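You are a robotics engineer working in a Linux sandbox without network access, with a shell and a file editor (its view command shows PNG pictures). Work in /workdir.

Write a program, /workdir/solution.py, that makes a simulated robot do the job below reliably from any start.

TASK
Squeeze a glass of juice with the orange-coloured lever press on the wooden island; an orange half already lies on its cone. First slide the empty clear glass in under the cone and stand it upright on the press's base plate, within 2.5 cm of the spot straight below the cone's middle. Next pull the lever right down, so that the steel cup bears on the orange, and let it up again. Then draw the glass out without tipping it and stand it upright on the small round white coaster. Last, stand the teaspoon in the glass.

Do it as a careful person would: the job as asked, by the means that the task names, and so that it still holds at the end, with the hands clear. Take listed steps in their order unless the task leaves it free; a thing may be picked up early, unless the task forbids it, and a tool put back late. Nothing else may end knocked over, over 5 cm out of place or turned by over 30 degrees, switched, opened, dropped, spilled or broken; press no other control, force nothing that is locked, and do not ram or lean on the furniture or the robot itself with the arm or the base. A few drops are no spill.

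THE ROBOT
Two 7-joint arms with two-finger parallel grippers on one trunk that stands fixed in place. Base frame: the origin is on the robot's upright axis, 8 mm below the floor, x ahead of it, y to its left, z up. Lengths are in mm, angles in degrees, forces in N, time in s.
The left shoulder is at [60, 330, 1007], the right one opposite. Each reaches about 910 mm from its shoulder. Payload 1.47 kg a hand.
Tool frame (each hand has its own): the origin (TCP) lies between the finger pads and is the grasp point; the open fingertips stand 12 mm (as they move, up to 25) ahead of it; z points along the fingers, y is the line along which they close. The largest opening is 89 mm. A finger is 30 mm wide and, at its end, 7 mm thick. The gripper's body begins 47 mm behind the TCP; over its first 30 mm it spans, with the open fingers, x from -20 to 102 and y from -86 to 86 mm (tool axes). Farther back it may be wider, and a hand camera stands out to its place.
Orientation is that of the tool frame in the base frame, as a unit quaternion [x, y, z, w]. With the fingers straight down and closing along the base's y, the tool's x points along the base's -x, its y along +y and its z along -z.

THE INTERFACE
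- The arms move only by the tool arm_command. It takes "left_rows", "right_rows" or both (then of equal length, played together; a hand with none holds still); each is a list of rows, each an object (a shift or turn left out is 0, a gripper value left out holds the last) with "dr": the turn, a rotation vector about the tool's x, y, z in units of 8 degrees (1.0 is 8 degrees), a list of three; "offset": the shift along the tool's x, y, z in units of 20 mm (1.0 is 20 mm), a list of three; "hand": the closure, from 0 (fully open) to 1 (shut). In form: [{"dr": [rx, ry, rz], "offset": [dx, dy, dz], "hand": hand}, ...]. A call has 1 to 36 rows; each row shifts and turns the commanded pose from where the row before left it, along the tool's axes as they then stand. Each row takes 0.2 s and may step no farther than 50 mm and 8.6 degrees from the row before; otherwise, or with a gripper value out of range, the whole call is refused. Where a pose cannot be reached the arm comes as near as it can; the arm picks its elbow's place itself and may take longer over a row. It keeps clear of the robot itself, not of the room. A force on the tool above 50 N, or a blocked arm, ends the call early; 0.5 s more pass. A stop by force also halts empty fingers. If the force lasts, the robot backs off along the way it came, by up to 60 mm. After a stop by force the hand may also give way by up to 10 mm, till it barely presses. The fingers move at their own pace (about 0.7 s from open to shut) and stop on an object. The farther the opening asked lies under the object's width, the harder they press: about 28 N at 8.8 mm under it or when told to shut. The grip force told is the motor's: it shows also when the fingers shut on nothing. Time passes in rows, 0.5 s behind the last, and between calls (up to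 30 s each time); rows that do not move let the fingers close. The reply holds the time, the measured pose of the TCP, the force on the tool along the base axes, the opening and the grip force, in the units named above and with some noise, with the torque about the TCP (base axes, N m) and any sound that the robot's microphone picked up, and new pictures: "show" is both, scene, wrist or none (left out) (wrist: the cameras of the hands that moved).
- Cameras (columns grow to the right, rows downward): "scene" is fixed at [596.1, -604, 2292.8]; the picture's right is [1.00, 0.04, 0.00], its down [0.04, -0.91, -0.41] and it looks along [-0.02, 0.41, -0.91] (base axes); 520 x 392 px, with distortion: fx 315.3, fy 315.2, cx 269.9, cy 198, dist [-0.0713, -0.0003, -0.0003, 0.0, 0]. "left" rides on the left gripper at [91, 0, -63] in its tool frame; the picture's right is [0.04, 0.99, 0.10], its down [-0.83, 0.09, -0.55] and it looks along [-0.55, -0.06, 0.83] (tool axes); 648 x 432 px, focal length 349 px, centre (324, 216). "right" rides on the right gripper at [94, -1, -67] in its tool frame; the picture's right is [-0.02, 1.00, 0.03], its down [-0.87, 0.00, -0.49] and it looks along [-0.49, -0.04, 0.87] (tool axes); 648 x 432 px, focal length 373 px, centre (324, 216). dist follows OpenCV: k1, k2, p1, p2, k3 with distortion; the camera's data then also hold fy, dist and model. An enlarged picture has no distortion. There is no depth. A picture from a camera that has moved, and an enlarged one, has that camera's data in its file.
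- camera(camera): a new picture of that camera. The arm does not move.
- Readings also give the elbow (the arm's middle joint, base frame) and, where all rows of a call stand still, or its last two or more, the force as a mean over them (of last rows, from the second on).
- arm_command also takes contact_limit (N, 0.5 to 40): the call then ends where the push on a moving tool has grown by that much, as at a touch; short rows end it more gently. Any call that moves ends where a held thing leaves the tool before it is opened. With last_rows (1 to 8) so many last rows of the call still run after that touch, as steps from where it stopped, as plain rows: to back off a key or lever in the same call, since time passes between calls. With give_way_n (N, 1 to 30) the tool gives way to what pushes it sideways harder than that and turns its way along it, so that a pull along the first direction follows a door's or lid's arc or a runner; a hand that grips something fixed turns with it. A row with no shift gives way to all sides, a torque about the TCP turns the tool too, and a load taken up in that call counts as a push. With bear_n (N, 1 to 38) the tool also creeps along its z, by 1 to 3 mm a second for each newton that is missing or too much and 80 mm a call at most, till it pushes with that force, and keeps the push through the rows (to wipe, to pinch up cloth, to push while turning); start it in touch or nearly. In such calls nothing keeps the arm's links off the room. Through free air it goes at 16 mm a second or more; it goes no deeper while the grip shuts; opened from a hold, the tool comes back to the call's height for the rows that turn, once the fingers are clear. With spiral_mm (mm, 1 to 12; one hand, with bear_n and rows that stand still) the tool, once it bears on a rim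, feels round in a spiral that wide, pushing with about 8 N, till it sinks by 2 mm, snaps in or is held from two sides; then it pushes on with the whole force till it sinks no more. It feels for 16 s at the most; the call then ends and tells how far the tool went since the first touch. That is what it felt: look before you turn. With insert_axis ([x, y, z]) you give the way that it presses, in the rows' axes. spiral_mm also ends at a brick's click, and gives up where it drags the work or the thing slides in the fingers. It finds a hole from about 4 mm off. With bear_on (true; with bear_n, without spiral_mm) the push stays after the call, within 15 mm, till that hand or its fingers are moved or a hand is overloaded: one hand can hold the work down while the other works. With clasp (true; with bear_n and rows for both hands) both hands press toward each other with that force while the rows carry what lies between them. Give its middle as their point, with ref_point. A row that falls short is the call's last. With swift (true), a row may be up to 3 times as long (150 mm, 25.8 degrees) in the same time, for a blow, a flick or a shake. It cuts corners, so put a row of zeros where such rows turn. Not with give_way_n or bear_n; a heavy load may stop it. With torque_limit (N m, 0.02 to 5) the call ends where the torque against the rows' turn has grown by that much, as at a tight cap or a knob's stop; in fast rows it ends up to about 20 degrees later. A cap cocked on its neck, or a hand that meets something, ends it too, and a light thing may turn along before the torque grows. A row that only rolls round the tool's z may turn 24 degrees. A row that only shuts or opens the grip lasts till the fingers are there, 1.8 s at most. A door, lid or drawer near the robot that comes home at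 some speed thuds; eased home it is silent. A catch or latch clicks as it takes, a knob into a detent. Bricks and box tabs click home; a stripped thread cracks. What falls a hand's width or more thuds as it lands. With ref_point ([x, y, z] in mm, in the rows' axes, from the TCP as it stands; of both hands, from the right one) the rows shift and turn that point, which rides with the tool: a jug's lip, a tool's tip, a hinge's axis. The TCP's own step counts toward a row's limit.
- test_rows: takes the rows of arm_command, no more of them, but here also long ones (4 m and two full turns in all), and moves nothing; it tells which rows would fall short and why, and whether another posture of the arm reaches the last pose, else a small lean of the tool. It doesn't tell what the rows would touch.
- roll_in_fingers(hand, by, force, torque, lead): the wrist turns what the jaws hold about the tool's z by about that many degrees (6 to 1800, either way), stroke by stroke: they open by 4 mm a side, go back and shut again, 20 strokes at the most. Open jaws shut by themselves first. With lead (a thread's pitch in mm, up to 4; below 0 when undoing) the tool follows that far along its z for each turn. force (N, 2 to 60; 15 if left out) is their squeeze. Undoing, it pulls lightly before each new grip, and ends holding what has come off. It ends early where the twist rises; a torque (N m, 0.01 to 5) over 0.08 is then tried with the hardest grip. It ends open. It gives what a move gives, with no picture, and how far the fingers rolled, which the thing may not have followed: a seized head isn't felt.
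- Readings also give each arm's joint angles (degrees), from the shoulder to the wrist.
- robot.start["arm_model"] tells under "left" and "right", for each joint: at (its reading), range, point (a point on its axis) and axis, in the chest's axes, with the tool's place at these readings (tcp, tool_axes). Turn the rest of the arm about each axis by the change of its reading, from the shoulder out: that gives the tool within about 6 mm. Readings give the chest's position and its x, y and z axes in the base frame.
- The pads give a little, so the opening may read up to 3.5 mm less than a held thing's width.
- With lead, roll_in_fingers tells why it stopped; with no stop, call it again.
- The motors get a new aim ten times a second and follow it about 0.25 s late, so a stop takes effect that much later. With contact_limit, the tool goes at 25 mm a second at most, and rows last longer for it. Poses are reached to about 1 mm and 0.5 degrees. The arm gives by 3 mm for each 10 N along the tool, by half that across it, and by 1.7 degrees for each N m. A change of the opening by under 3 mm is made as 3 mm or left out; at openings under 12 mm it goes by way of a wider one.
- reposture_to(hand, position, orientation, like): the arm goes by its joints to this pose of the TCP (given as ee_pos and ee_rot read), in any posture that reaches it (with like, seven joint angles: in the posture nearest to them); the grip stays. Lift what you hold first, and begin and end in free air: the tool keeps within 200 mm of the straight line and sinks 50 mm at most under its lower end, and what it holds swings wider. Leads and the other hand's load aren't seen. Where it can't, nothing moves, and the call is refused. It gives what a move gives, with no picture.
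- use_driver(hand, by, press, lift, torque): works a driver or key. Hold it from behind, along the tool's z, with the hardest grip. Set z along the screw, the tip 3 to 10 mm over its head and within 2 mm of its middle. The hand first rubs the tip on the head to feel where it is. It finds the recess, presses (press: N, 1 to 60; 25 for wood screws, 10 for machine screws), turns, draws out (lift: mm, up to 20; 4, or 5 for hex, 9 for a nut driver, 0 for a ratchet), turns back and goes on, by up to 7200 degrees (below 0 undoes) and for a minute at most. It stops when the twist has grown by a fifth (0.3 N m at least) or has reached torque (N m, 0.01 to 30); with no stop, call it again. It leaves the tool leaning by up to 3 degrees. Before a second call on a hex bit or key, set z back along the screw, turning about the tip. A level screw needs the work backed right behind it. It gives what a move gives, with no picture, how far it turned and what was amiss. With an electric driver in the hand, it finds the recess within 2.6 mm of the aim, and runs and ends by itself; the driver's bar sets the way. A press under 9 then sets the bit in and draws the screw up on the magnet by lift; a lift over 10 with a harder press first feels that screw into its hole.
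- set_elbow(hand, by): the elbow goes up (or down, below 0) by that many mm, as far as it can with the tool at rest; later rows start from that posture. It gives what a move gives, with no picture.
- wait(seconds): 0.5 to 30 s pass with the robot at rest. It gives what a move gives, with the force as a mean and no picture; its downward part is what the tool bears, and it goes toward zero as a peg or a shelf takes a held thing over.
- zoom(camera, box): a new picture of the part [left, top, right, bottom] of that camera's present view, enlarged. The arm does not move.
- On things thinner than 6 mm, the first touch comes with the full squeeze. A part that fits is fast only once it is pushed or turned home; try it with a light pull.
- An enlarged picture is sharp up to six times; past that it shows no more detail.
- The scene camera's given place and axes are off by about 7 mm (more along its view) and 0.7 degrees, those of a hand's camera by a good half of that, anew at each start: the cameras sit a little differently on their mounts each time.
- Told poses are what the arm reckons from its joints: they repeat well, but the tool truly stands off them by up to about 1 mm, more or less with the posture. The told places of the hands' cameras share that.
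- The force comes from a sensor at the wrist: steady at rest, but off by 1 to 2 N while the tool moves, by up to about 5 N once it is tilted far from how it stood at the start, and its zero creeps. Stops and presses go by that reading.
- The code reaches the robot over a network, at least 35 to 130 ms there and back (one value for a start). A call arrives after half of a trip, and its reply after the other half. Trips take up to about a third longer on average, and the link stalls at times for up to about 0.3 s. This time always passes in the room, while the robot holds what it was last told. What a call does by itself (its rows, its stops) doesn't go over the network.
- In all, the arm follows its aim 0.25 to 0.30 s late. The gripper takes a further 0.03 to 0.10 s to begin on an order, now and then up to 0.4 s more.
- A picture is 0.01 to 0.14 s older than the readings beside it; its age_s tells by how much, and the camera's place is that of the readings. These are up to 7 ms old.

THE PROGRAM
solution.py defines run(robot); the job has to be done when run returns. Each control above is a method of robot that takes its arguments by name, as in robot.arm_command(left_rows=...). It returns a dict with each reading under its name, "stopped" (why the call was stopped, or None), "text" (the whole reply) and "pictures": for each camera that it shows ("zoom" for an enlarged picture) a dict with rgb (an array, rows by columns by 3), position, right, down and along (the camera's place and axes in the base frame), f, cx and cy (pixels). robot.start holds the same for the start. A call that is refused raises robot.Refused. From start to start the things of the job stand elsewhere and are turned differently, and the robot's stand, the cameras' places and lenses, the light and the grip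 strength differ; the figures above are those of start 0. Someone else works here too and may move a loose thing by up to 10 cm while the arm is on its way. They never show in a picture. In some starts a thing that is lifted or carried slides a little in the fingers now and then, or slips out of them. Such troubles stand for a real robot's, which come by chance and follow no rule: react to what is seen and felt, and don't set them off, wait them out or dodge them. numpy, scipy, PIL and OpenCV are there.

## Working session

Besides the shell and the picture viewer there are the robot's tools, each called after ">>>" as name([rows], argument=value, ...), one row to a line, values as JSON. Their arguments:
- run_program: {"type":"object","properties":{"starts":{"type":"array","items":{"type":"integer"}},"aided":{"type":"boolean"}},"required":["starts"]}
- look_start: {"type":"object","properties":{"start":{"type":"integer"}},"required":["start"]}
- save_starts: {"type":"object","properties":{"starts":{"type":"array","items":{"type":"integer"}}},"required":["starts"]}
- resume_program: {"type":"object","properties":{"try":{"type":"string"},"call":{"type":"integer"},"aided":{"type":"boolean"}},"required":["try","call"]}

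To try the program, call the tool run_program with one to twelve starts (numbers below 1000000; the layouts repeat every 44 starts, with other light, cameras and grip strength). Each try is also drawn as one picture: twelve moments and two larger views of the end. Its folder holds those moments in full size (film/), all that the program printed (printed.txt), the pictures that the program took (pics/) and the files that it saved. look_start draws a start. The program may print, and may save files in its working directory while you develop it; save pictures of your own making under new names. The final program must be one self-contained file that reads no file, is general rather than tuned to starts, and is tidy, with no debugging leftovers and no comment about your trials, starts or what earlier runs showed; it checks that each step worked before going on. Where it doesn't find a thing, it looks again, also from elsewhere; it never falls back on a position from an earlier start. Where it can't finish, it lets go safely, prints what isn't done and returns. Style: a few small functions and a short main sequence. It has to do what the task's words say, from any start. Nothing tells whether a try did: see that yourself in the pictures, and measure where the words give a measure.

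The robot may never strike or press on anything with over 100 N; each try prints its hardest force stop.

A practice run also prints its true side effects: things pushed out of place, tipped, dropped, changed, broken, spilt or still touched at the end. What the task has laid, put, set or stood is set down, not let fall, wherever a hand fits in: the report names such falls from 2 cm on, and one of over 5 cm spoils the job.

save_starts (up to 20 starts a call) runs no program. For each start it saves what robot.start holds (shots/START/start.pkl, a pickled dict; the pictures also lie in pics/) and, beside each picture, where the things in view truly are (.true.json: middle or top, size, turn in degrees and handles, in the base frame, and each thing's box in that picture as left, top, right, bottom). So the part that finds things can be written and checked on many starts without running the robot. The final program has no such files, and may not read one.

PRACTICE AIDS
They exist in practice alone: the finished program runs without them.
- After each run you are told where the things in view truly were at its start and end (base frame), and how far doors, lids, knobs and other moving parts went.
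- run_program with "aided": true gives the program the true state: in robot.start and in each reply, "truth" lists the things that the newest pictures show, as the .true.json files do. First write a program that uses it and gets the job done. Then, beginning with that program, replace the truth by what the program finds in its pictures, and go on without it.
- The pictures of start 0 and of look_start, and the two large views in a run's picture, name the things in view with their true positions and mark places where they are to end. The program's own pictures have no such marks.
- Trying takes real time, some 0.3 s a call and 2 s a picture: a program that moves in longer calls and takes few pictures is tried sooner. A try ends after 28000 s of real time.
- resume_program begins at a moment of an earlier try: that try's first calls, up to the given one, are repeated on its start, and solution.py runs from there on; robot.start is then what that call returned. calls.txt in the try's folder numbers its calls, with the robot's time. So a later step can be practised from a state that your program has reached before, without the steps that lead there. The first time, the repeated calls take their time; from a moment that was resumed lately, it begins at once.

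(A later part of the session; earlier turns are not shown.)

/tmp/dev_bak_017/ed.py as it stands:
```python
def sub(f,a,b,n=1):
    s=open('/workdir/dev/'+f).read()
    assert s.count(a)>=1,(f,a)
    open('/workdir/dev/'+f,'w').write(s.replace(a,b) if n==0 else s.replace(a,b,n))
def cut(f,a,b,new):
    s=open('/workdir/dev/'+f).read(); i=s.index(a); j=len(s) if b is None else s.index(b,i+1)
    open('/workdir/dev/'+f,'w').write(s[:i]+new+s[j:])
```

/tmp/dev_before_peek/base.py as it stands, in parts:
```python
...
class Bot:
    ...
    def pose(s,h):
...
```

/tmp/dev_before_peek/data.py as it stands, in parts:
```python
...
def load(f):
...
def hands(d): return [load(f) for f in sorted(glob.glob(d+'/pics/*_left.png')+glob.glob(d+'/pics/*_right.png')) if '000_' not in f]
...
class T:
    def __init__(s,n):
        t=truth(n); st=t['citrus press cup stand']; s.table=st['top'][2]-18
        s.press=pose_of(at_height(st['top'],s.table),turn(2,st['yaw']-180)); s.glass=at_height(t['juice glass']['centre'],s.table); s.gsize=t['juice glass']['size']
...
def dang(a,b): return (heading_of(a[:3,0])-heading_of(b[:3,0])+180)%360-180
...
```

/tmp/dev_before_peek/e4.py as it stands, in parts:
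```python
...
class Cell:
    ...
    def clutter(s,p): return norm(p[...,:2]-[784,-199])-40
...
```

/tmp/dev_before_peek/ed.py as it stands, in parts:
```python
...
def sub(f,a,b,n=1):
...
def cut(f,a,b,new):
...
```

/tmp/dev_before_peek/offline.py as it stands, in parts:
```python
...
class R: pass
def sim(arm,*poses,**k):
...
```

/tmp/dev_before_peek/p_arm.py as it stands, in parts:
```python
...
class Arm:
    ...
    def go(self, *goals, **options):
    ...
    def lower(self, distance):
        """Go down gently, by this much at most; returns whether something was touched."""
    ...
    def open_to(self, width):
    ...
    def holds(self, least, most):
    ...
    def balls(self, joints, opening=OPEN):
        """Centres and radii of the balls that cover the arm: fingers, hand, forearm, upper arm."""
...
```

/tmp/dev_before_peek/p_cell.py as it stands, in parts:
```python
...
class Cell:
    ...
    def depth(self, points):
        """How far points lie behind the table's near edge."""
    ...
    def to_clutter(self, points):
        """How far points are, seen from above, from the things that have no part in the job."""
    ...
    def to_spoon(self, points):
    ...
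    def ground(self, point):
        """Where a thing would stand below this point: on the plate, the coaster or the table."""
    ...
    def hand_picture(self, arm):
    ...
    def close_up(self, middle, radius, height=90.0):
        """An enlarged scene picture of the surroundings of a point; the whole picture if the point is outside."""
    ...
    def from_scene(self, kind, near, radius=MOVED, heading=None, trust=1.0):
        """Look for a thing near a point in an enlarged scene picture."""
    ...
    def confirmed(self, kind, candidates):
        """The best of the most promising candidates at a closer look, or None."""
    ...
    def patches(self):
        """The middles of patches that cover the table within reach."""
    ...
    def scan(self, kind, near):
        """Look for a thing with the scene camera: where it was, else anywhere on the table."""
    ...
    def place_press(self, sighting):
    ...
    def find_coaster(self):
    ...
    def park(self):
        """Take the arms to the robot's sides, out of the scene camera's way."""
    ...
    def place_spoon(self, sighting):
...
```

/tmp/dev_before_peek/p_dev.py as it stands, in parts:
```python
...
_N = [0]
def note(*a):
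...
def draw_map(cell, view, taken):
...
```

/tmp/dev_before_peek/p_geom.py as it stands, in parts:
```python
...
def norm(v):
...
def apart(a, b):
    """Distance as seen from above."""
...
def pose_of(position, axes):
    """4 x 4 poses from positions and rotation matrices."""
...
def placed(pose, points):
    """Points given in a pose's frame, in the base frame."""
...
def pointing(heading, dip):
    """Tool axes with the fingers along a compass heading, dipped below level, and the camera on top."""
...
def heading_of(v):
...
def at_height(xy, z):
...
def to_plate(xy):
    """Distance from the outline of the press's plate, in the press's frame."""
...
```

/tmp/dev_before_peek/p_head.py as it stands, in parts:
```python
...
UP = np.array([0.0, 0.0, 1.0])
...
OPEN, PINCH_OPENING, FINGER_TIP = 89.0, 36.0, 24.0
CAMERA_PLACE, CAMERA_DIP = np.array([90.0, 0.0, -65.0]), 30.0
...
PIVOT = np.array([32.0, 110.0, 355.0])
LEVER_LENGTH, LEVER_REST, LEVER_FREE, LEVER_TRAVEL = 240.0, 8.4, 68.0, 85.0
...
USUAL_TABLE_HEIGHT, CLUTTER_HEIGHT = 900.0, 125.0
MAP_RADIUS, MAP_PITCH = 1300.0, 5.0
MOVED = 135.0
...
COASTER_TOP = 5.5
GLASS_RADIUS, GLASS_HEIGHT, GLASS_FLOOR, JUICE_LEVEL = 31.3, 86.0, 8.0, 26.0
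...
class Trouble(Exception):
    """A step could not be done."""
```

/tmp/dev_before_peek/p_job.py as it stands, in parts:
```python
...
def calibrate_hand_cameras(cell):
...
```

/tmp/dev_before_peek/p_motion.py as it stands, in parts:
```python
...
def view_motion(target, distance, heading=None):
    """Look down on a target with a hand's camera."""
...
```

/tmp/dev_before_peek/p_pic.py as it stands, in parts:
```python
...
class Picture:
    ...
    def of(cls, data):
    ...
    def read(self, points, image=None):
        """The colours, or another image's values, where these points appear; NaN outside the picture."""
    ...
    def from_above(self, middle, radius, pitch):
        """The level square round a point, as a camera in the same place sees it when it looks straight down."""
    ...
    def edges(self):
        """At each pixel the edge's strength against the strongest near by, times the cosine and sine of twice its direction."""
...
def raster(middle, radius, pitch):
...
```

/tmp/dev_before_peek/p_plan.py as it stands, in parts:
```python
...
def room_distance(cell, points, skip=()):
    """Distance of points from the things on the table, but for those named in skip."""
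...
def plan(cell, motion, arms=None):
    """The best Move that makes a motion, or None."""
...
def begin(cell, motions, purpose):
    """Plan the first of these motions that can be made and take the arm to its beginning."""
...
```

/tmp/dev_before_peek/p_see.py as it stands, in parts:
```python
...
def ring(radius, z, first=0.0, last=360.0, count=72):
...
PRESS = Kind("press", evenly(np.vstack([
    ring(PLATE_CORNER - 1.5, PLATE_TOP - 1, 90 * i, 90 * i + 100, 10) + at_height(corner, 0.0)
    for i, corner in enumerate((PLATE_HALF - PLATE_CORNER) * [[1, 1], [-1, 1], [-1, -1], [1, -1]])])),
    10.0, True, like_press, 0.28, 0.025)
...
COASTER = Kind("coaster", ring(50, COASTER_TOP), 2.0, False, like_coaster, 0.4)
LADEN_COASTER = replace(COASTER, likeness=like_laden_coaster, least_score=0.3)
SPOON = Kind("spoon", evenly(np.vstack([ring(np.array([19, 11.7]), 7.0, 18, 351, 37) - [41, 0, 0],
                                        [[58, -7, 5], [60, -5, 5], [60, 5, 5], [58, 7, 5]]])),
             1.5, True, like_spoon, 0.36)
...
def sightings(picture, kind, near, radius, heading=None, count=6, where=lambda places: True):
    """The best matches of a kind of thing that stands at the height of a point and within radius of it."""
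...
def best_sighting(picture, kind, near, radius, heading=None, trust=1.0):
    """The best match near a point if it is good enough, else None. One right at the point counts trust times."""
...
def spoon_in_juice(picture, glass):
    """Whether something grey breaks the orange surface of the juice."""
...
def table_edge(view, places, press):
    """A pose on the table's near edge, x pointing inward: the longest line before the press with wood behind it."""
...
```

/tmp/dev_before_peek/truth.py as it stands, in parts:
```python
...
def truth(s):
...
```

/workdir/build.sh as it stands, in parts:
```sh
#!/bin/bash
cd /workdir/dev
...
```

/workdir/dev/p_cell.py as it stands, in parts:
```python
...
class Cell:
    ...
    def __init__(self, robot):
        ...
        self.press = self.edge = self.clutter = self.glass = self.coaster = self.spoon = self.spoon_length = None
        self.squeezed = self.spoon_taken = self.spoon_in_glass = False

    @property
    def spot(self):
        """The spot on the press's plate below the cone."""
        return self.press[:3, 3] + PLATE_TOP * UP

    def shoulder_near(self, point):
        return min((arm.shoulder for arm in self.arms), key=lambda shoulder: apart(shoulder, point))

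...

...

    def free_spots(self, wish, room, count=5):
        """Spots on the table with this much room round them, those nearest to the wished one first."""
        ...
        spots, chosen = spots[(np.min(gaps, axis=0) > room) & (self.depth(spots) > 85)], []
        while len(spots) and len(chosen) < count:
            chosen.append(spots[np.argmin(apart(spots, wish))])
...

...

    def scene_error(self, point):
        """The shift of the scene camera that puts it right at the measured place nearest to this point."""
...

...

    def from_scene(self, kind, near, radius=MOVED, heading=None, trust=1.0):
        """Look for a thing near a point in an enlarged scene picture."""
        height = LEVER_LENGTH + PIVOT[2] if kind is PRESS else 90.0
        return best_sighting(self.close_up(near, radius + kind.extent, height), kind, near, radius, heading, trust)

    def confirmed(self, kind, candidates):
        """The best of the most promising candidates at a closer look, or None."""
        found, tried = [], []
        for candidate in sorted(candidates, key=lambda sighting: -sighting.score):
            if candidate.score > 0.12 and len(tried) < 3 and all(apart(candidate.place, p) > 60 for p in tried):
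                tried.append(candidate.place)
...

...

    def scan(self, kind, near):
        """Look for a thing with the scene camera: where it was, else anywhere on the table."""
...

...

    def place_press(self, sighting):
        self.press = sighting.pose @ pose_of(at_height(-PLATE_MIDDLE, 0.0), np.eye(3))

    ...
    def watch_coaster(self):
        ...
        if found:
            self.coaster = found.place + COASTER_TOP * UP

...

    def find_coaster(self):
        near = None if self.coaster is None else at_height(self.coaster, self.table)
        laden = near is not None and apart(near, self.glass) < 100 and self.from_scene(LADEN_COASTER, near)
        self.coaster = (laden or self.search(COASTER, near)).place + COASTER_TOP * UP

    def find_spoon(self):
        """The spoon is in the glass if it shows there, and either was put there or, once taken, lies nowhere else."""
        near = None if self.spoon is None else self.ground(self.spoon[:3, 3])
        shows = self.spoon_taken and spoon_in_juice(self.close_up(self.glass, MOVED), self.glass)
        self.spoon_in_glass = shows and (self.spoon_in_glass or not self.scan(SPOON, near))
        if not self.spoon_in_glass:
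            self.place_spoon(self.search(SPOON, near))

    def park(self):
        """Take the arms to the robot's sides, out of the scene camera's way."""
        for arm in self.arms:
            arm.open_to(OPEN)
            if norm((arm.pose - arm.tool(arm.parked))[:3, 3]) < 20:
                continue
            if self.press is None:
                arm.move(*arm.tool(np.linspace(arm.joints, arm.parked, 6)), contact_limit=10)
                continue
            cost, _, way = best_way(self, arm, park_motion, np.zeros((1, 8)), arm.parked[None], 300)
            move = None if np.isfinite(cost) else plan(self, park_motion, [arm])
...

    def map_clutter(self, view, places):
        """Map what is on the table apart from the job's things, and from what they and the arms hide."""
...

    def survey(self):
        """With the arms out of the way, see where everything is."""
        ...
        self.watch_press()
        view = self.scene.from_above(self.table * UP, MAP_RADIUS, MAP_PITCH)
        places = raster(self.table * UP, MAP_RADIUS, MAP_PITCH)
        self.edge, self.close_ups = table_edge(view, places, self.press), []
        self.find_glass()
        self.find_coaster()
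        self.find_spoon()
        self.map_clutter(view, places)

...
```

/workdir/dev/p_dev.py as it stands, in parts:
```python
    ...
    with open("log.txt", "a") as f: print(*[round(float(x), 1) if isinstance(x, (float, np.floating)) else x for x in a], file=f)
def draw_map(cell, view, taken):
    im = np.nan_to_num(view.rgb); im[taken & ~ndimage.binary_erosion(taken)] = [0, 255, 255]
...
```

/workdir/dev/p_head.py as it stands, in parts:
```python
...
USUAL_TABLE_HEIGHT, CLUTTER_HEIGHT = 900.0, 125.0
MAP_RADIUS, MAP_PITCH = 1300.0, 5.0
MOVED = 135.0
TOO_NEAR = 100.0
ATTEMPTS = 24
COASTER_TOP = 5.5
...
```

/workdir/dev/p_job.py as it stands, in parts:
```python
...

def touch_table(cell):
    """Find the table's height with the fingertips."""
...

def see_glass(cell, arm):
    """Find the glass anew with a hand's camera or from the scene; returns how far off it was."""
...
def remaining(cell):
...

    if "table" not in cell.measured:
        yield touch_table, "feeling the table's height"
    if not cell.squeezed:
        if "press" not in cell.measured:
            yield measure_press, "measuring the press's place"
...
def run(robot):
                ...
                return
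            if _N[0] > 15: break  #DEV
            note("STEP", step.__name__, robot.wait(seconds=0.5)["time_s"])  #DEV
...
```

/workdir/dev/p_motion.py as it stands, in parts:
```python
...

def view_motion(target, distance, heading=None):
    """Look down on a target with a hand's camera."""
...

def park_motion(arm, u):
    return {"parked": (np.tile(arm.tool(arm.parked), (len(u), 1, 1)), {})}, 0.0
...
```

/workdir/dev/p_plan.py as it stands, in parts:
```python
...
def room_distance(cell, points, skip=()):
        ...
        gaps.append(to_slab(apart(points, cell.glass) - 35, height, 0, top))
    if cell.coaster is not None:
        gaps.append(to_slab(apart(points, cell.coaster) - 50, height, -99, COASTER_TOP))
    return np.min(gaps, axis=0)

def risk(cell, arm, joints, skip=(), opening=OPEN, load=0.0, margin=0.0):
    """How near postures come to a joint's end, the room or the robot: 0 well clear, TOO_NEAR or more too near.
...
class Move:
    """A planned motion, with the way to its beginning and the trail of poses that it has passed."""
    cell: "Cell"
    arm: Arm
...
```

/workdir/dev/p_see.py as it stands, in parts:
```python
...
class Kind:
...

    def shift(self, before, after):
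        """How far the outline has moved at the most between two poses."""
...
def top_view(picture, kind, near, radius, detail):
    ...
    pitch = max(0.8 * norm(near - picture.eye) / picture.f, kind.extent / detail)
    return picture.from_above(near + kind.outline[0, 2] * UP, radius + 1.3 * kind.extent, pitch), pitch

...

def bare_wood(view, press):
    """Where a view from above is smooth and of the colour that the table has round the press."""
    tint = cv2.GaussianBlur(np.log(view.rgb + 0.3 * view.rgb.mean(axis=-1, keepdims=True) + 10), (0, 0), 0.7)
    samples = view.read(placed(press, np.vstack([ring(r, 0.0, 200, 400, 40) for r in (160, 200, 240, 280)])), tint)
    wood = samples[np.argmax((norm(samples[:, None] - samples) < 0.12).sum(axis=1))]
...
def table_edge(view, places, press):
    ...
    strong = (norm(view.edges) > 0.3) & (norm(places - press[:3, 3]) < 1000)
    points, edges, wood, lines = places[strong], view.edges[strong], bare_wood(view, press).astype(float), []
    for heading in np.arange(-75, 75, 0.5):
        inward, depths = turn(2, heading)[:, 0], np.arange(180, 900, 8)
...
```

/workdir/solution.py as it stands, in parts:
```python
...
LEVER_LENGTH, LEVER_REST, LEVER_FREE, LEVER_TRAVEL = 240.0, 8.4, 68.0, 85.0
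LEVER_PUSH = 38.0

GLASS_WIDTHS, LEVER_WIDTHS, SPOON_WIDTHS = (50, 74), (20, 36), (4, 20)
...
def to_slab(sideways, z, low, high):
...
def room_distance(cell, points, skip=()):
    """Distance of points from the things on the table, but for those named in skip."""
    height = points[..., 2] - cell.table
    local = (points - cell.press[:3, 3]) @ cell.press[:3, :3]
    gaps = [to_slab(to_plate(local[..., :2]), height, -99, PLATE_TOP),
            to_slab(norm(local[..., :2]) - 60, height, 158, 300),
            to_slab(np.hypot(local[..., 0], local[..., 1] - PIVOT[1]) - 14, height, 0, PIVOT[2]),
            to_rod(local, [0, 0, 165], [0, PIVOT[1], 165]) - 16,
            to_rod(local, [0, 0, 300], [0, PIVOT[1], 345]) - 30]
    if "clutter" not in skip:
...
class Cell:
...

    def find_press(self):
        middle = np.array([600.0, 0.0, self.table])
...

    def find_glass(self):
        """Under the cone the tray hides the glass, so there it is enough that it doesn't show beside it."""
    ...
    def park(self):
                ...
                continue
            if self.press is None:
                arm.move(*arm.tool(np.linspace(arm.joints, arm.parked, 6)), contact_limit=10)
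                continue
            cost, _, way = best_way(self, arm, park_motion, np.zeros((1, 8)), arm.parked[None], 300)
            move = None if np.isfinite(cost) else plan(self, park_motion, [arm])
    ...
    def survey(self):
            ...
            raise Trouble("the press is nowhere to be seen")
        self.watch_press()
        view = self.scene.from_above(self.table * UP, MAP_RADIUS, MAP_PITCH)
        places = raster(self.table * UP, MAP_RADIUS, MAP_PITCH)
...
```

View /tmp/a.png

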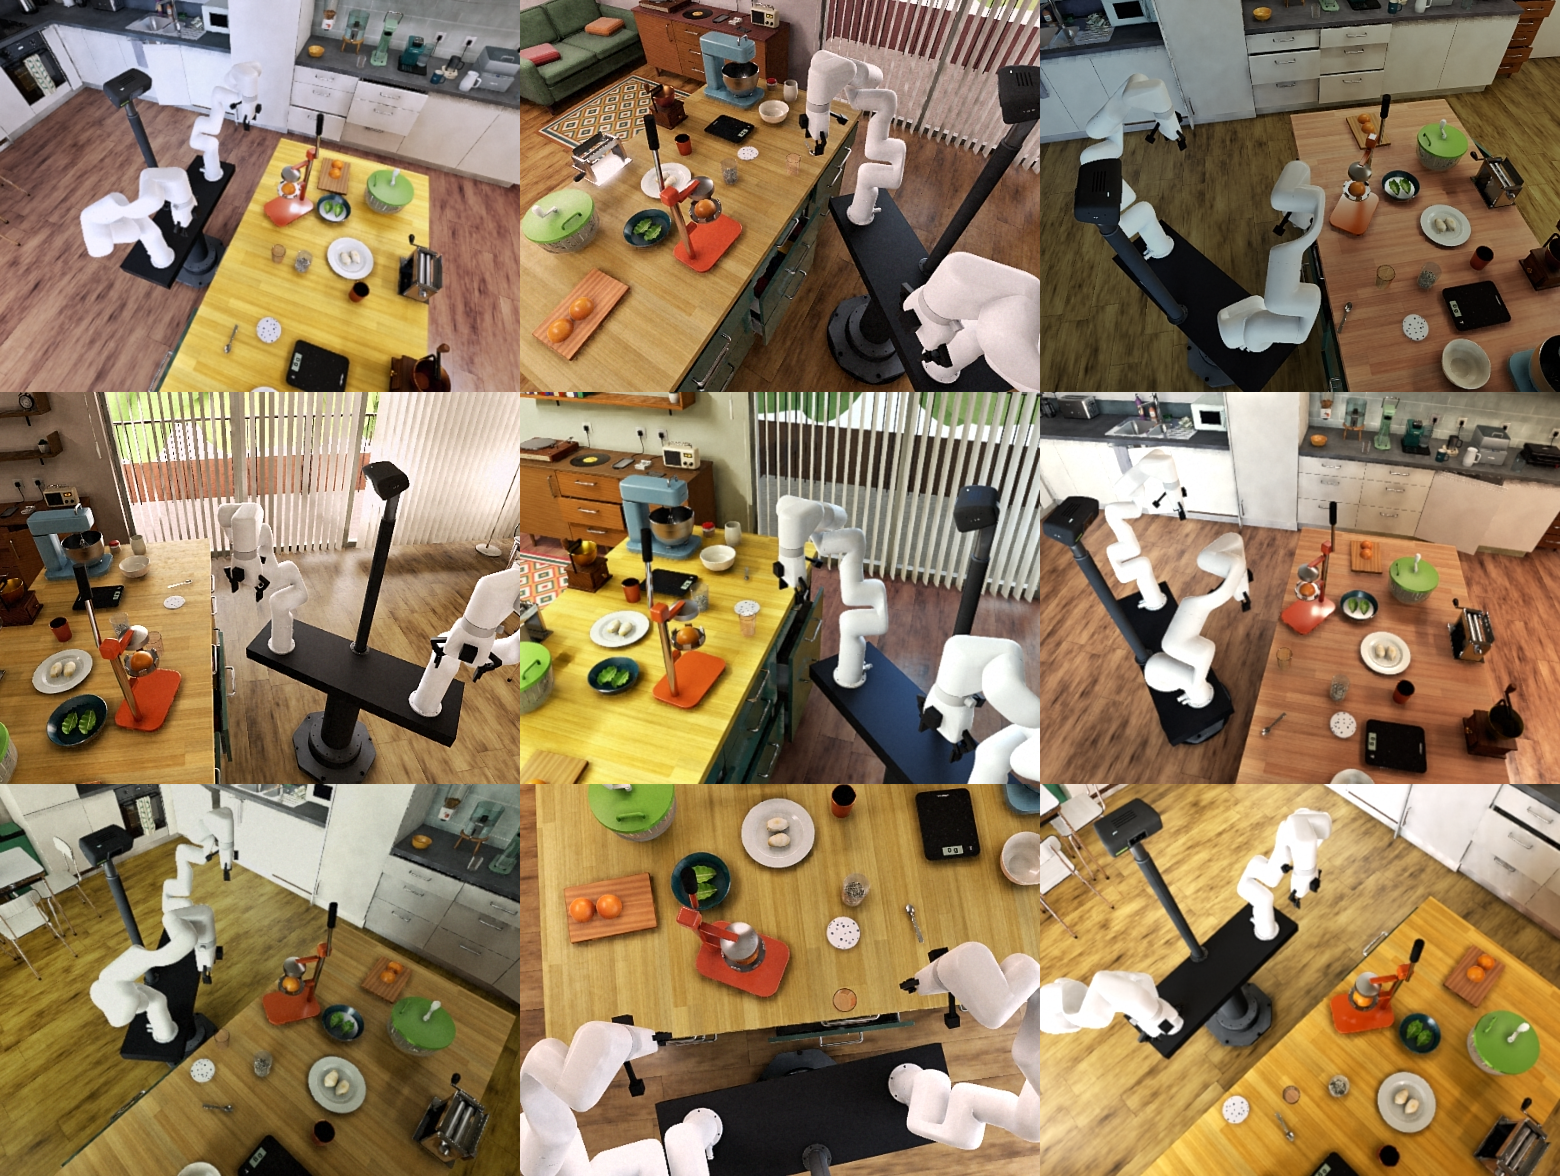

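```bash
cd /workdir; cat dev/ed.py; cat dev/offline.py | head -60; cp -r dev /tmp/dev_before_peek 2>/dev/null; mkdir -p bak && cp solution.py bak/sol_021.py
```

```text
def path(f): return '/workdir/dev/'+(f if '.' in f else f'p_{f}.py')
def sub(f,a,b,n=1):
    s=open(path(f)).read()
    assert s.count(a)>=1,(f,a)
    open(path(f),'w').write(s.replace(a,b) if n==0 else s.replace(a,b,n))
def cut(f,a,b,new):
    s=open(path(f)).read(); i=s.index(a); j=len(s) if b is None else s.index(b,i+1)
    open(path(f),'w').write(s[:i]+new+s[j:])
exec(open('/workdir/dev/data.py').read())
cv2.setNumThreads(1); os.chdir('/tmp')
note=lambda *a:print(*[str(x).replace('_motion','') for x in a[(a[0]=='plan'):(6 if a[1:2]==('lever_motion',) else 4)]],end='; ') if a[0]!='park' or a[2]=='inf' else 0
class R: pass
def sim(arm,*poses,**k):
    q=arm.joints[None]
    for g in poses:
        for p in between(arm.tool(q),g[None],15,4): q=arm.stepped(q,p)
    arm.readings[arm.name+'_joint angles']=q[0]*arm.signs; t=arm.tool(q[0]); arm.aim=t
    arm.readings[arm.name+'_ee_pos']=t[:3,3]; arm.readings[arm.name+'_ee_rot']=Rotation.from_matrix(t[:3,:3]).as_quat()
Arm.move=sim
def make(n):
    r=R(); r.start=start(n); c=Cell(r); t=T(n)
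    c.table,c.press,c.glass,c.coaster,c.spoon_length=t.table,t.press,t.glass,t.coaster,t.spoon_length; c.spoon=pose_of(t.spoon_mid,t.spoon[:3,:3])
    mid=placed(t.press,[[0,20,0]])[0]; s=max(sightings(c.scene,PRESS,mid,60,heading_of(t.press[:3,0]),2),key=lambda s:s.score); c.scene.eye+=mid-s.place
    view=c.scene.from_above(c.table*UP,MAP_RADIUS,MAP_PITCH); places=raster(c.table*UP,MAP_RADIUS,MAP_PITCH)
    c.edge=table_edge(view,places,c.press); c.map_clutter(view,places); return c
def do(c,ms):
    try: m=begin(c,ms,'')
    except Trouble: print('FAIL!!',end=' ');return
    legs=m.motion(m.arm,m.choice)[0]; sim(m.arm,*[p[0] for p,_ in legs.values()]); return m
def carry(c,goal):
    for k in range(3):
        m=do(c,[glass_motion(c,lambda s=s:s) for s in [goal]+c.free_spots(c.edge[:3,3]+130*c.edge[:3,0],60)])
        if not m: break
        c.glass=c.ground(shifted(m.pose('leave'),GRIP_AHEAD)[:3,3]); c.park()
        if apart(c.glass,goal)<10: return
    c.glass=goal
if __name__=='__main__':
  for n in map(int,sys.argv[1:]):
    t0=time.time(); c=make(n);print(n,end=': '); c.park()
    sh=min((a.shoulder for a in c.arms),key=lambda p:apart(p,c.coaster))
    do(c,map(touch_motion,c.free_spots(sh+max(400,80-c.depth(sh))*c.edge[:3,0],55))); c.park()
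    do(c,[view_motion(c.press[:3,3]+20*UP,d,heading_of(c.press[:3,0])+90) for d in (400,500)]); c.park()
    carry(c,c.spot); do(c,[lever_motion(c)]); c.park(); carry(c,c.coaster)
    for k in range(3):
        m=plan(c,spoon_motion(c))
        if m: break
        mid=c.spoon[:3,3]
        m=do(c,[fetch_motion(c,p,o) for s in map(c.shoulder_near,(c.glass,mid)) for room in (105,55) for p in c.free_spots(s+(mid-s)*480/apart(s,mid),room,3) for o in (60.,36.)])
        if m: print('tilt %.0f skew %.0f'%(58*m.choice[0,0],62*m.choice[0,2]),m.pose('leave')[:2,3],end='; ')
        if not m: break
        c.spoon=m.pose('leave')@np.linalg.inv(m.pose('take'))@c.spoon; c.park()
    print('%.0fs'%(time.time()-t0),flush=True)
```

```bash
cd /workdir && python3 - <<'E'
exec(open('dev/ed.py').read())
sub('head','MAP_RADIUS, MAP_PITCH = 1300.0, 5.0\n','MAP_RADIUS, MAP_PITCH = 1300.0, 5.0\n# What a picture tells of a place on the table; of two verdicts the greater one holds.\nOUTSIDE, HIDDEN, TAKEN, FREE = range(4)\n')
sub('plan','    if cell.coaster is not None:\n        gaps.append','    if "coaster" not in skip and cell.coaster is not None:\n        gaps.append')
sub('plan','def risk(cell','''def sight_gap(cell, points, eyes, skip=("clutter", "glass", "coaster")):
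    """How near the lines of sight to these points pass by the press, and by the things not named in skip."""
    rays = (eyes - points) / (eyes - points)[..., 2:]
    return np.min([room_distance(cell, points + height * rays, skip) for height in range(0, 620, 20)], axis=0)


def risk(cell''')
cut('motion','def view_motion','def park_motion','''def view_motion(cell, target, distance, heading=None):
    """Look down on a target with a hand's camera, past the press."""
    def motion(arm, u):
        toward = (heading_of(target - arm.shoulder) if heading is None else heading) + 110 * u[:, 0]
        dip = 48 + 14 * u[:, 1]
        axes, eye = pointing(toward, dip - CAMERA_DIP), target - distance * pointing(toward, dip)[..., 2]
        blocked = np.clip(1 - sight_gap(cell, target, eye) / 120, 0, 1)
        return {"view": (pose_of(eye - axes @ CAMERA_PLACE, axes), {"margin": 20.0})}, u[:, 1] ** 2 + 4 * blocked
    return motion


''')
sub('see','''def bare_wood(view, press):
    """Where a view from above is smooth and of the colour that the table has round the press."""''','''def before_press(press):
    """Points on the table round the press's front."""
    return placed(press, np.vstack([ring(r, 0.0, 200, 400, 40) for r in (160, 200, 240, 280)]))


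def bare_wood(view, on_wood):
    """Where a view from above is smooth and of the colour that most of these points have."""''')
sub('see','view.read(placed(press, np.vstack([ring(r, 0.0, 200, 400, 40) for r in (160, 200, 240, 280)])), tint)','view.read(on_wood, tint)')
sub('see','''    points, edges, wood, lines = places[strong], view.edges[strong], bare_wood(view, press).astype(float), []
''','''    points, edges, lines = places[strong], view.edges[strong], []
    wood = bare_wood(view, before_press(press)).astype(float)
''')

sub('cell','''        self.squeezed = self.spoon_taken''','''        self.blind_spot, self.second_looks = None, []
        self.squeezed = self.spoon_taken''')
sub('cell','''    def shoulder_near(self''','''    @property
    def places(self):
        """The places on the table that the maps are made of."""
        return raster(self.table * UP, MAP_RADIUS, MAP_PITCH)

    def shoulder_near(self''')
cut('cell','    def free_spots','        while len(spots)','''    def open_table(self, middle, radius, pitch, room):
        """The spots on the table round a point that have this much room round them."""
        spots = raster(at_height(middle, self.table), radius, pitch).reshape(-1, 3)
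        gaps = [self.to_clutter(spots), self.to_plate(spots), self.to_spoon(spots),
                apart(spots, self.glass) - 35, apart(spots, self.coaster) - 52]
        return spots[(np.min(gaps, axis=0) > room) & (self.depth(spots) > 85)]

    def free_spots(self, wish, room, count=5):
        """Some spots with this much room round them, those nearest to the wished one first."""
        spots, chosen = self.open_table(wish, 500, 15.0, room), []
''')
sub('cell','''    def scene_error(self, point):''','''    def go_and_look(self, target, distance, heading=None):
        """A picture of a place from a hand that goes there, or None where no hand gets a view of it."""
        for farther in (0, 100, 250):
            move = plan(self, view_motion(self, target, distance + farther, heading))
            if move:
                move.arm.go(*move.way, step=48)
                return self.hand_picture(move.arm)
        return None

    def from_hand(self, kind, near, radius=MOVED, heading=None):
        """Look for a thing near a point with a hand's camera, and park again."""
        picture = self.go_and_look(near + 20 * UP, kind.extent + 1.85 * radius, heading and heading + 90)
        self.park()
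        return picture and best_sighting(picture, kind, near, radius, heading)

    def scene_error(self, point):''')
cut('cell','    def from_scene','    def confirmed','''    def from_scene(self, kind, near, radius=MOVED, heading=None, trust=1.0):
        """Look for a thing near a point in an enlarged scene picture; what the press would hide doesn't count."""
        height = LEVER_LENGTH + PIVOT[2] if kind is PRESS else 90.0
        found = best_sighting(self.close_up(near, radius + kind.extent, height), kind, near, radius, heading, trust)
        return None if found and kind is not PRESS and self.behind_press(found.place + kind.top) else found

    def behind_press(self, point):
        return sight_gap(self, point, self.scene.eye) < 5

''')
cut('cell','    def scan(self','    def place_press','''    def scan(self, kind):
        """Look for a thing all over the table with the scene camera."""
        self.close_ups = self.close_ups or [(middle, self.close_up(middle, 220.0)) for middle in self.patches()]
        return self.confirmed(kind, [sighting for middle, picture in self.close_ups for sighting in
                                     sightings(picture, kind, middle, 175.0, where=lambda p: self.depth(p) > 5)])

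    def find_again(self, kind, near):
        """Look for a thing round where it was, from the scene or else from a hand."""
        return near is not None and (self.from_scene(kind, near) or self.from_hand(kind, near))

    def search(self, kind, near):
        """Find a thing where it was, or anywhere from the scene, or from the hands, beginning behind the press."""
        ray = self.spot + 230 * UP - self.scene.eye
        shadow = self.scene.eye + ray * (self.table - self.scene.eye[2]) / ray[2]
        found = self.find_again(kind, near) or self.scan(kind)
        for middle in sorted([shadow] + self.patches(), key=lambda m: apart(m, shadow)):
            found = found or self.from_hand(kind, middle, 210.0)
        if not found:
            raise Trouble(f"the {kind.name} is nowhere to be seen")
        return found

''')
cut('cell','    def find_coaster','    def park(self','''    def find_coaster(self):
        near = None if self.coaster is None else at_height(self.coaster, self.table)
        laden = near is not None and apart(near, self.glass) < 100 and self.find_again(LADEN_COASTER, near)
        self.coaster = (laden or self.search(COASTER, near)).place + COASTER.top

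    def spoon_shows_in_glass(self):
        if not self.behind_press(self.glass + JUICE_LEVEL * UP):
            if spoon_in_juice(self.close_up(self.glass, MOVED), self.glass):
                return True
            if not self.spoon_in_glass:
                return False
        picture = self.go_and_look(self.glass + JUICE_LEVEL * UP, 300.0)
        self.park()
        return bool(picture) and spoon_in_juice(picture, self.glass)

    def find_spoon(self):
        """The spoon is in the glass if it shows there, and either was put there or, once taken, lies nowhere else."""
        shows = self.spoon_taken and self.spoon_shows_in_glass()
        self.spoon_in_glass = shows and (self.spoon_in_glass or not self.scan(SPOON))
        if not self.spoon_in_glass:
            self.place_spoon(self.search(SPOON, None if self.spoon is None else self.ground(self.spoon[:3, 3])))

''')
cut('cell','    def map_clutter','    def survey','''    def judge(self, picture, on_wood):
        """A picture's verdict on each place; TAKEN means by a thing that has no part in the job."""
        view, depths = picture.from_above(self.table * UP, MAP_RADIUS, MAP_PITCH), self.depth(self.places)
        seen = ndimage.binary_erosion(np.isfinite(view.rgb[..., 0]), np.ones((13, 13)))
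        verdict = np.select([bare_wood(view, on_wood) | (depths < 25), seen], [FREE, TAKEN], OUTSIDE)
        doubtful = (verdict == TAKEN) & (depths < 650)
        points = self.places[doubtful]
        rays = (points - picture.eye) / norm(points - picture.eye)[:, None]
        hidden = sight_gap(self, points, picture.eye, ["clutter"]) < 25
        for arm in self.arms:
            centres, radii = arm.balls(arm.joints)
            for centre, radius in zip(centres - picture.eye, radii):
                hidden |= (rays @ centre > radius) & (norm(np.cross(rays, centre)) < radius + 0.04 * norm(centre))
        own = np.minimum(room_distance(self, points, ["clutter"]), self.to_spoon(points)) < 25
        verdict[doubtful] = np.select([own, hidden], [FREE, HIDDEN], TAKEN)
        return verdict

    def map_clutter(self):
        """Map what has no part in the job, and find the widest place within reach that no camera has seen."""
        verdict, places = self.judge(self.scene, before_press(self.press)), self.places
        verdict = np.where(verdict > HIDDEN, verdict, np.max([verdict, *self.second_looks], axis=0))
        taken = (verdict == TAKEN) | (verdict == OUTSIDE) & (self.depth(places) > 150)
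        blobs, _ = ndimage.label(ndimage.binary_opening(ndimage.binary_closing(taken), iterations=2))
        taken = (blobs > 0) & (np.bincount(blobs.ravel())[blobs] > 60)
        self.clutter = MAP_PITCH * ndimage.distance_transform_edt(~taken)
        in_reach = np.any([apart(places, arm.shoulder) < 900 for arm in self.arms], axis=0)
        blind = MAP_PITCH * ndimage.distance_transform_edt((verdict == HIDDEN) & in_reach & (self.clutter > 30))
        self.blind_spot = places.reshape(-1, 3)[np.argmax(blind)] if blind.max() > 22 else None
        draw_map(self, verdict, taken)  #DEV

''')
sub('cell','''        view = self.scene.from_above(self.table * UP, MAP_RADIUS, MAP_PITCH)
        places = raster(self.table * UP, MAP_RADIUS, MAP_PITCH)
        self.edge, self.close_ups = table_edge(view, places, self.press), []
''','''        view = self.scene.from_above(self.table * UP, MAP_RADIUS, MAP_PITCH)
        self.edge, self.close_ups = table_edge(view, self.places, self.press), []
''')
sub('cell','self.map_clutter(view, places)','self.map_clutter()')
sub('cell','self.coaster = found.place + COASTER_TOP * UP','self.coaster = found.place + COASTER.top')
sub('see','''    def shift(self, before''','''    @property
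    def top(self):
        """The way up from the thing's place to its outline."""
        return self.outline[0, 2] * UP

    def shift(self, before''')
sub('see','near + kind.outline[0, 2] * UP','near + kind.top')
cut('dev','def draw_map',None,'''def draw_map(cell, verdict, taken, picture=None):
    im = np.nan_to_num((picture or cell.scene).from_above(cell.table * UP, MAP_RADIUS, MAP_PITCH).rgb); im[taken & ~ndimage.binary_erosion(taken)] = [0, 255, 255]
    hid = verdict == HIDDEN; im[hid & ~ndimage.binary_erosion(hid)] = [0, 0, 255]
    im[np.abs(cell.depth(cell.places)) < 3] = [255, 0, 255]
    if cell.blind_spot is not None: im[apart(cell.places, cell.blind_spot) < 12] = [0, 255, 0]
    _N[0] += 1; cv2.imwrite("map%d.png" % _N[0], im[::-1, 220:, ::-1].clip(0, 255).astype(np.uint8))
    return im[::-1, 220:]
''')

cut('job','def touch_table','def see_glass','''def look_at_blind_spot(cell):
    """See with a hand's camera what stands where the scene camera can't see the table."""
    picture, on_wood = cell.go_and_look(cell.blind_spot, 430.0), cell.open_table(cell.blind_spot, 450, 20.0, 15)
    cell.second_looks.append(cell.judge(picture, on_wood) if picture else np.full(cell.clutter.shape, OUTSIDE))
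    if picture: draw_map(cell, cell.second_looks[-1], cell.second_looks[-1] == TAKEN, picture)  #DEV


def touch_table(cell):
    """Find the table's height with the fingertips."""
    calibrate_hand_cameras(cell)
    shoulder = cell.shoulder_near(cell.coaster)
    wish = shoulder + max(400, 80 - cell.depth(shoulder)) * cell.edge[:3, 0]
    move = begin(cell, map(touch_motion, cell.free_spots(wish, 110, 3) + cell.free_spots(wish, 60)), "touch the table")
    arm = move.arm
    arm.open_to(PINCH_OPENING)
    touched = arm.move(move.pose("near"), step=5, contact_limit=4) or arm.lower(60)
    height = arm.pose[2, 3] - FINGER_TIP
    note("table", height, arm.force)  #DEV
    move.go("above")
    if not touched or abs(height - USUAL_TABLE_HEIGHT) > 20:
        cell.second_looks.append(np.where(apart(cell.places, arm.pose[:3, 3]) < 100, TAKEN, OUTSIDE))
        raise Trouble("the fingers don't find the table")
    cell.press[2, 3] = cell.glass[2] = cell.table = height
    cell.measured.add("table")


def measure(cell, kind, near, heading=None):
    """Measure a thing's place with a hand's camera, and correct the scene camera round there by it."""
    afar = cell.from_scene(kind, near, heading=heading)
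    close = cell.from_hand(kind, near, heading=heading)
    if not close:
        raise Trouble(f"the hand's camera doesn't see the {kind.name}")
    again = afar and cell.from_scene(kind, afar.place, heading=heading, trust=1.5)
    if again and apart(again.place, afar.place) > 5:
        raise Trouble(f"the {kind.name} has been moved")
    if again:
        cell.scene_errors[kind.name] = close.place, cell.scene_error(near) + close.place - afar.place
        note("measured", kind.name, close.place, "scene error", cell.scene_errors[kind.name][1])  #DEV
    cell.measured.add(kind.name)
    return close


def measure_press(cell):
    cell.place_press(measure(cell, PRESS, cell.press[:3, 3], heading_of(cell.press[:3, 0])))
    note("press", cell.press[:3, 3], heading_of(cell.press[:3, 0]).round(1))  #DEV


def measure_coaster(cell):
    cell.coaster = measure(cell, COASTER, at_height(cell.coaster, cell.table)).place + COASTER.top


''')
sub('job','''    if "table" not in cell.measured:
''','''    if "table" not in cell.measured:
        if cell.blind_spot is not None and len(cell.second_looks) < 3:
            yield look_at_blind_spot, "looking round the table"
''')
E
./build.sh; cat dev/t_press.py | head -30
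```

```text
1568 ../solution.py
exec(open('/workdir/dev/data.py').read())
cv2.setNumThreads(1)
for n in range(32):
    t=T(n); p=load(f'/workdir/shots/{n}/pics/000_scene.png'); t0=time.time(); tp=t.press@pose_of([0,20,0],np.eye(3))
    F=sorted(sightings(p,PRESS,np.array([600,0,900.]),750,count=20),key=lambda s:-s.score)
    print(n,(F[0].pose-tp)[:2,3],'%.1f'%dang(F[0].pose,tp),'size %.2f'%F[0].size,[(round(float(s.score),2),round(float(s.raw),2),int(norm((s.pose-tp)[:2,3]))) for s in F[:3]],'%.1fs'%(time.time()-t0))
```

```bash
cd /workdir && export OMP_NUM_THREADS=1 && python3 - <<'E'
exec(open('dev/ed.py').read())
sub('cell','''        picture = self.go_and_look(near + 20 * UP, kind.extent + 1.85 * radius, heading and heading + 90)
''','''        from_front = None if heading is None else heading + 90
        picture = self.go_and_look(near + 20 * UP, kind.extent + 1.85 * radius, from_front)
''')
sub('offline.py','c.map_clutter(view,places)','c.map_clutter()')
sub('offline.py','view_motion(c.press','view_motion(c,c.press')
sub('data.py','t=truth(n); st=','t={**truth(n%44)}; st=')
E
cat > dev/t_press.py <<'E'
exec(open('/workdir/dev/data.py').read())
cv2.setNumThreads(1)
for n in map(int,sys.argv[1:]):
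    t=T(n); p=load(f'/workdir/shots/{n}/pics/000_scene.png'); t0=time.time(); tp=t.press@pose_of([0,20,0],np.eye(3))
    F=sorted(sightings(p,PRESS,np.array([600,0,900.]),800,count=25),key=lambda s:-s.score)
    print(n,'%.0f'%dang(F[0].pose,tp),[(round(float(s.score),2),int(norm((s.pose-tp)[:2,3]))) for s in F[:2]],end='; ')
E
(python3 dev/t_press.py $(seq 44 63) > /tmp/a.txt & python3 dev/t_press.py $(seq 64 75) $(seq 88 95) > /tmp/b.txt; wait); cat /tmp/a.txt /tmp/b.txt
```

```text
44 -0 [(0.44, 5), (0.27, 5)]; 45 0 [(0.69, 8), (0.35, 8)]; 46 0 [(0.54, 13), (0.3, 13)]; 47 -1 [(0.58, 23), (0.33, 23)]; 48 3 [(0.34, 15), (0.24, 15)]; 49 -0 [(0.81, 19), (0.39, 19)]; 50 -0 [(0.59, 21), (0.28, 21)]; 51 0 [(0.63, 11), (0.3, 11)]; 52 -0 [(0.67, 18), (0.33, 18)]; 53 1 [(0.77, 5), (0.39, 5)]; 54 -1 [(0.7, 19), (0.34, 19)]; 55 2 [(0.42, 7), (0.25, 6)]; 56 -0 [(0.49, 15), (0.27, 466)]; 57 0 [(0.54, 13), (0.29, 13)]; 58 0 [(0.42, 25), (0.22, 25)]; 59 3 [(0.58, 16), (0.28, 16)]; 60 0 [(0.62, 9), (0.3, 9)]; 61 0 [(0.53, 3), (0.27, 4)]; 62 -3 [(0.48, 6), (0.46, 524)]; 63 2 [(0.6, 14), (0.4, 14)]; 64 0 [(0.6, 1), (0.28, 1)]; 65 -0 [(0.59, 14), (0.38, 14)]; 66 0 [(0.53, 17), (0.38, 17)]; 67 1 [(0.38, 37), (0.23, 37)]; 68 -0 [(0.66, 16), (0.3, 16)]; 69 3 [(0.51, 13), (0.32, 13)]; 70 0 [(0.62, 30), (0.34, 30)]; 71 0 [(0.77, 2), (0.33, 2)]; 72 2 [(0.39, 9), (0.18, 7)]; 73 -0 [(0.57, 26), (0.29, 26)]; 74 0 [(0.53, 3), (0.32, 3)]; 75 0 [(0.54, 13), (0.28, 13)]; 88 -2 [(0.36, 20), (0.23, 20)]; 89 -1 [(0.48, 16), (0.28, 16)]; 90 0 [(0.49, 14), (0.31, 14)]; 91 -0 [(0.61, 15), (0.28, 15)]; 92 -1 [(0.31, 17), (0.27, 17)]; 93 1 [(0.47, 10), (0.25, 10)]; 94 0 [(0.68, 20), (0.6, 20)]; 95 -1 [(0.64, 12), (0.36, 12)]; 
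```

```bash
cd /workdir && export OMP_NUM_THREADS=1 && python3 - <<'E'
exec(open('dev/ed.py').read())
sub('plan','''    """Distance of points from the things on the table, but for those named in skip."""
    height = points[..., 2] - cell.table
''','''    """Distance of points from the things on the table, but for those named in skip.

    Until the press is found, it may stand anywhere but close to the shoulders.
    """
    height = points[..., 2] - cell.table
    if cell.press is None:
        return to_slab(380 - np.minimum(*(apart(points, arm.shoulder) for arm in cell.arms)), height, -99, PRESS_HEIGHT)
''')
sub('plan','for height in range(0, 620, 20)]','for height in range(0, PRESS_HEIGHT, 20)]')
sub('head','LEVER_PUSH = 38.0\n','LEVER_PUSH, PRESS_HEIGHT = 38.0, 610\n')
sub('cell','height = LEVER_LENGTH + PIVOT[2] if kind is PRESS else 90.0','height = PRESS_HEIGHT if kind is PRESS else 90.0')
sub('cell','''            if self.press is None:
                arm.move(*arm.tool(np.linspace(arm.joints, arm.parked, 6)), contact_limit=10)
                continue
''','')
cut('cell','    def find_press','    def find_glass','''    def renew_scene(self):
        """Park the arms and take a new scene picture."""
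        self.park()
        scene = Picture.of(self.robot.camera(camera="scene")["pictures"]["scene"])
        self.scene = replace(scene, eye=scene.eye + self.scene_error(0 * UP if self.press is None else self.spot))
        self.close_ups = []

    def find_press(self):
        """Find the press in the scene picture, or in a new one without the arms, or else from the hands."""
        def in_scene():
            return self.confirmed(PRESS, sightings(self.scene, PRESS, at_height([600, 0], self.table), 800.0, count=25))

        found = in_scene()
        if not found:
            self.renew_scene()
            found = in_scene()
        for y in (-300, 300):
            found = found or self.from_hand(PRESS, at_height([600, y], self.table), 400.0)
        if not found:
            raise Trouble("the press is nowhere to be seen")
        self.place_press(found)

''')
cut('cell','''        if self.press is None:
            self.find_press()
        self.park()''','        self.watch_press()\n        view','''        if self.press is None:
            self.find_press()
        self.renew_scene()
''')
E
./build.sh; grep -n "def survey" -A 16 solution.py; python3 dev/offline.py 49 59; python3 - <<'E'
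import sys; sys.argv=['x']
__name__='t'
exec(open('/workdir/dev/offline.py').read())
for n in (0,68,24,5):
    r=R(); r.start=start(n); c=Cell(r); c.park(); print([(a.joints-a.parked).round() for a in c.arms])
    for y in (-300,300):
        m=plan(c,view_motion(c,np.array([600.,y,920]),890)); sim(m.arm,*m.way); print(m.arm.pose[:3,3]); c.park()
E
```

```text
1581 ../solution.py
1237:    def survey(self):
1238-        """With the arms out of the way, see where everything is."""
1239-        if self.press is None:
1240-            self.find_press()
1241-        self.renew_scene()
1242-        self.watch_press()
1243-        view = self.scene.from_above(self.table * UP, MAP_RADIUS, MAP_PITCH)
1244-        self.edge, self.close_ups = table_edge(view, self.places, self.press), []
1245-        self.find_glass()
1246-        self.find_coaster()
1247-        self.find_spoon()
1248-        self.map_clutter()
1249-
1250-    def place_spoon(self, sighting):
1251-        self.spoon, self.spoon_length = sighting.pose, sighting.size * np.ptp(SPOON.outline[:, 0])
1252-
1253-
49: touch right 0.5; view right 4.6; glass right 3.0; lever right 5.8 400 [0.38, 0.03, 0.36, -0.63, 0.63, 0.25]; glass right 2.8; spoon right 1.8; 12s
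59: touch right 0.4; view right 4.5; glass right 2.8; lever right 5.6 400 [-0.58, -0.36, 0.1, -0.94, 0.49, -0.41]; glass right 2.3; spoon right 1.8; 12sTraceback (most recent call last):
  File "<stdin>", line 3, in <module>
  File "<string>", line 1, in <module>
  File "<string>", line 6, in <module>
  File "lib", line 468, in <module>
    return wrap(cls)
    return _process_class(cls, init, repr, eq, order, unsafe_hash,
                          frozen, match_args, kw_only, slots,
                          weakref_slot)
    and _is_type(type, cls, dataclasses, dataclasses.KW_ONLY,
        ~~~~~~~~^^^^^^^^^^^^^^^^^^^^^^^^^^^^^^^^^^^^^^^^^^^^^
                 _is_kw_only))):
                 ^^^^^^^^^^^^
    ns = sys.modules.get(cls.__module__).__dict__
         ^^^^^^^^^^^^^^^^^^^^^^^^^^^^^^^^^^^^^^^^
AttributeError: 'NoneType' object has no attribute '__dict__'. Did you mean: '__dir__'?
```

```bash
cd /workdir && export OMP_NUM_THREADS=1 && python3 - <<'E'
exec(open('dev/ed.py').read())
sub('plan','cell: "Cell"','cell: object')
sub('cell','self.edge, self.close_ups = table_edge(view, self.places, self.press), []','self.edge = table_edge(view, self.places, self.press)')
sub('job','if _N[0] > 15','if _N[0] > 20')
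E
./build.sh; python3 - <<'E'
import sys; sys.argv=['x']
__name__='t'
exec(open('/workdir/dev/offline.py').read())
for n in (0,68,24,5):
    r=R(); r.start=start(n); c=Cell(r); c.park(); print([(a.joints-a.parked).round() for a in c.arms])
    for y in (-300,300):
        m=plan(c,view_motion(c,np.array([600.,y,920]),890)); sim(m.arm,*m.way); print(m.arm.pose[:3,3]); c.park()
E
```

```text
1581 ../solution.py
[array([-42., -18., -11.,  -6.,  13.,  25., -34.]), array([ 50., -23.,   2.,  -5., -19.,  23.,  36.])]
view right 4.7; [  92.9 -415.9 1514.7]
view right 4.7; [ 301.7 -167.2 1483. ]
[array([-38., -17., -10.,  -6.,  13.,  23., -31.]), array([ 50., -23.,   2.,  -5., -19.,  23.,  36.])]
view right 4.7; [  93.  -416.3 1514.7]
view right 4.7; [ 291.  -169.  1475.8]
[array([-40., -18., -11.,  -6.,  13.,  24., -33.]), array([ 49., -22.,   2.,  -5., -19.,  23.,  35.])]
view right 4.7; [  73.2 -382.3 1503.1]
view right 4.7; [ 293.4 -188.3 1460.3]
[array([-42., -19., -12.,  -6.,  14.,  25., -35.]), array([ 49., -22.,   2.,  -5., -19.,  23.,  36.])]
view right 4.7; [  90.5 -424.4 1511. ]
view right 4.7; [ 239.  -127.3 1477.9]
```

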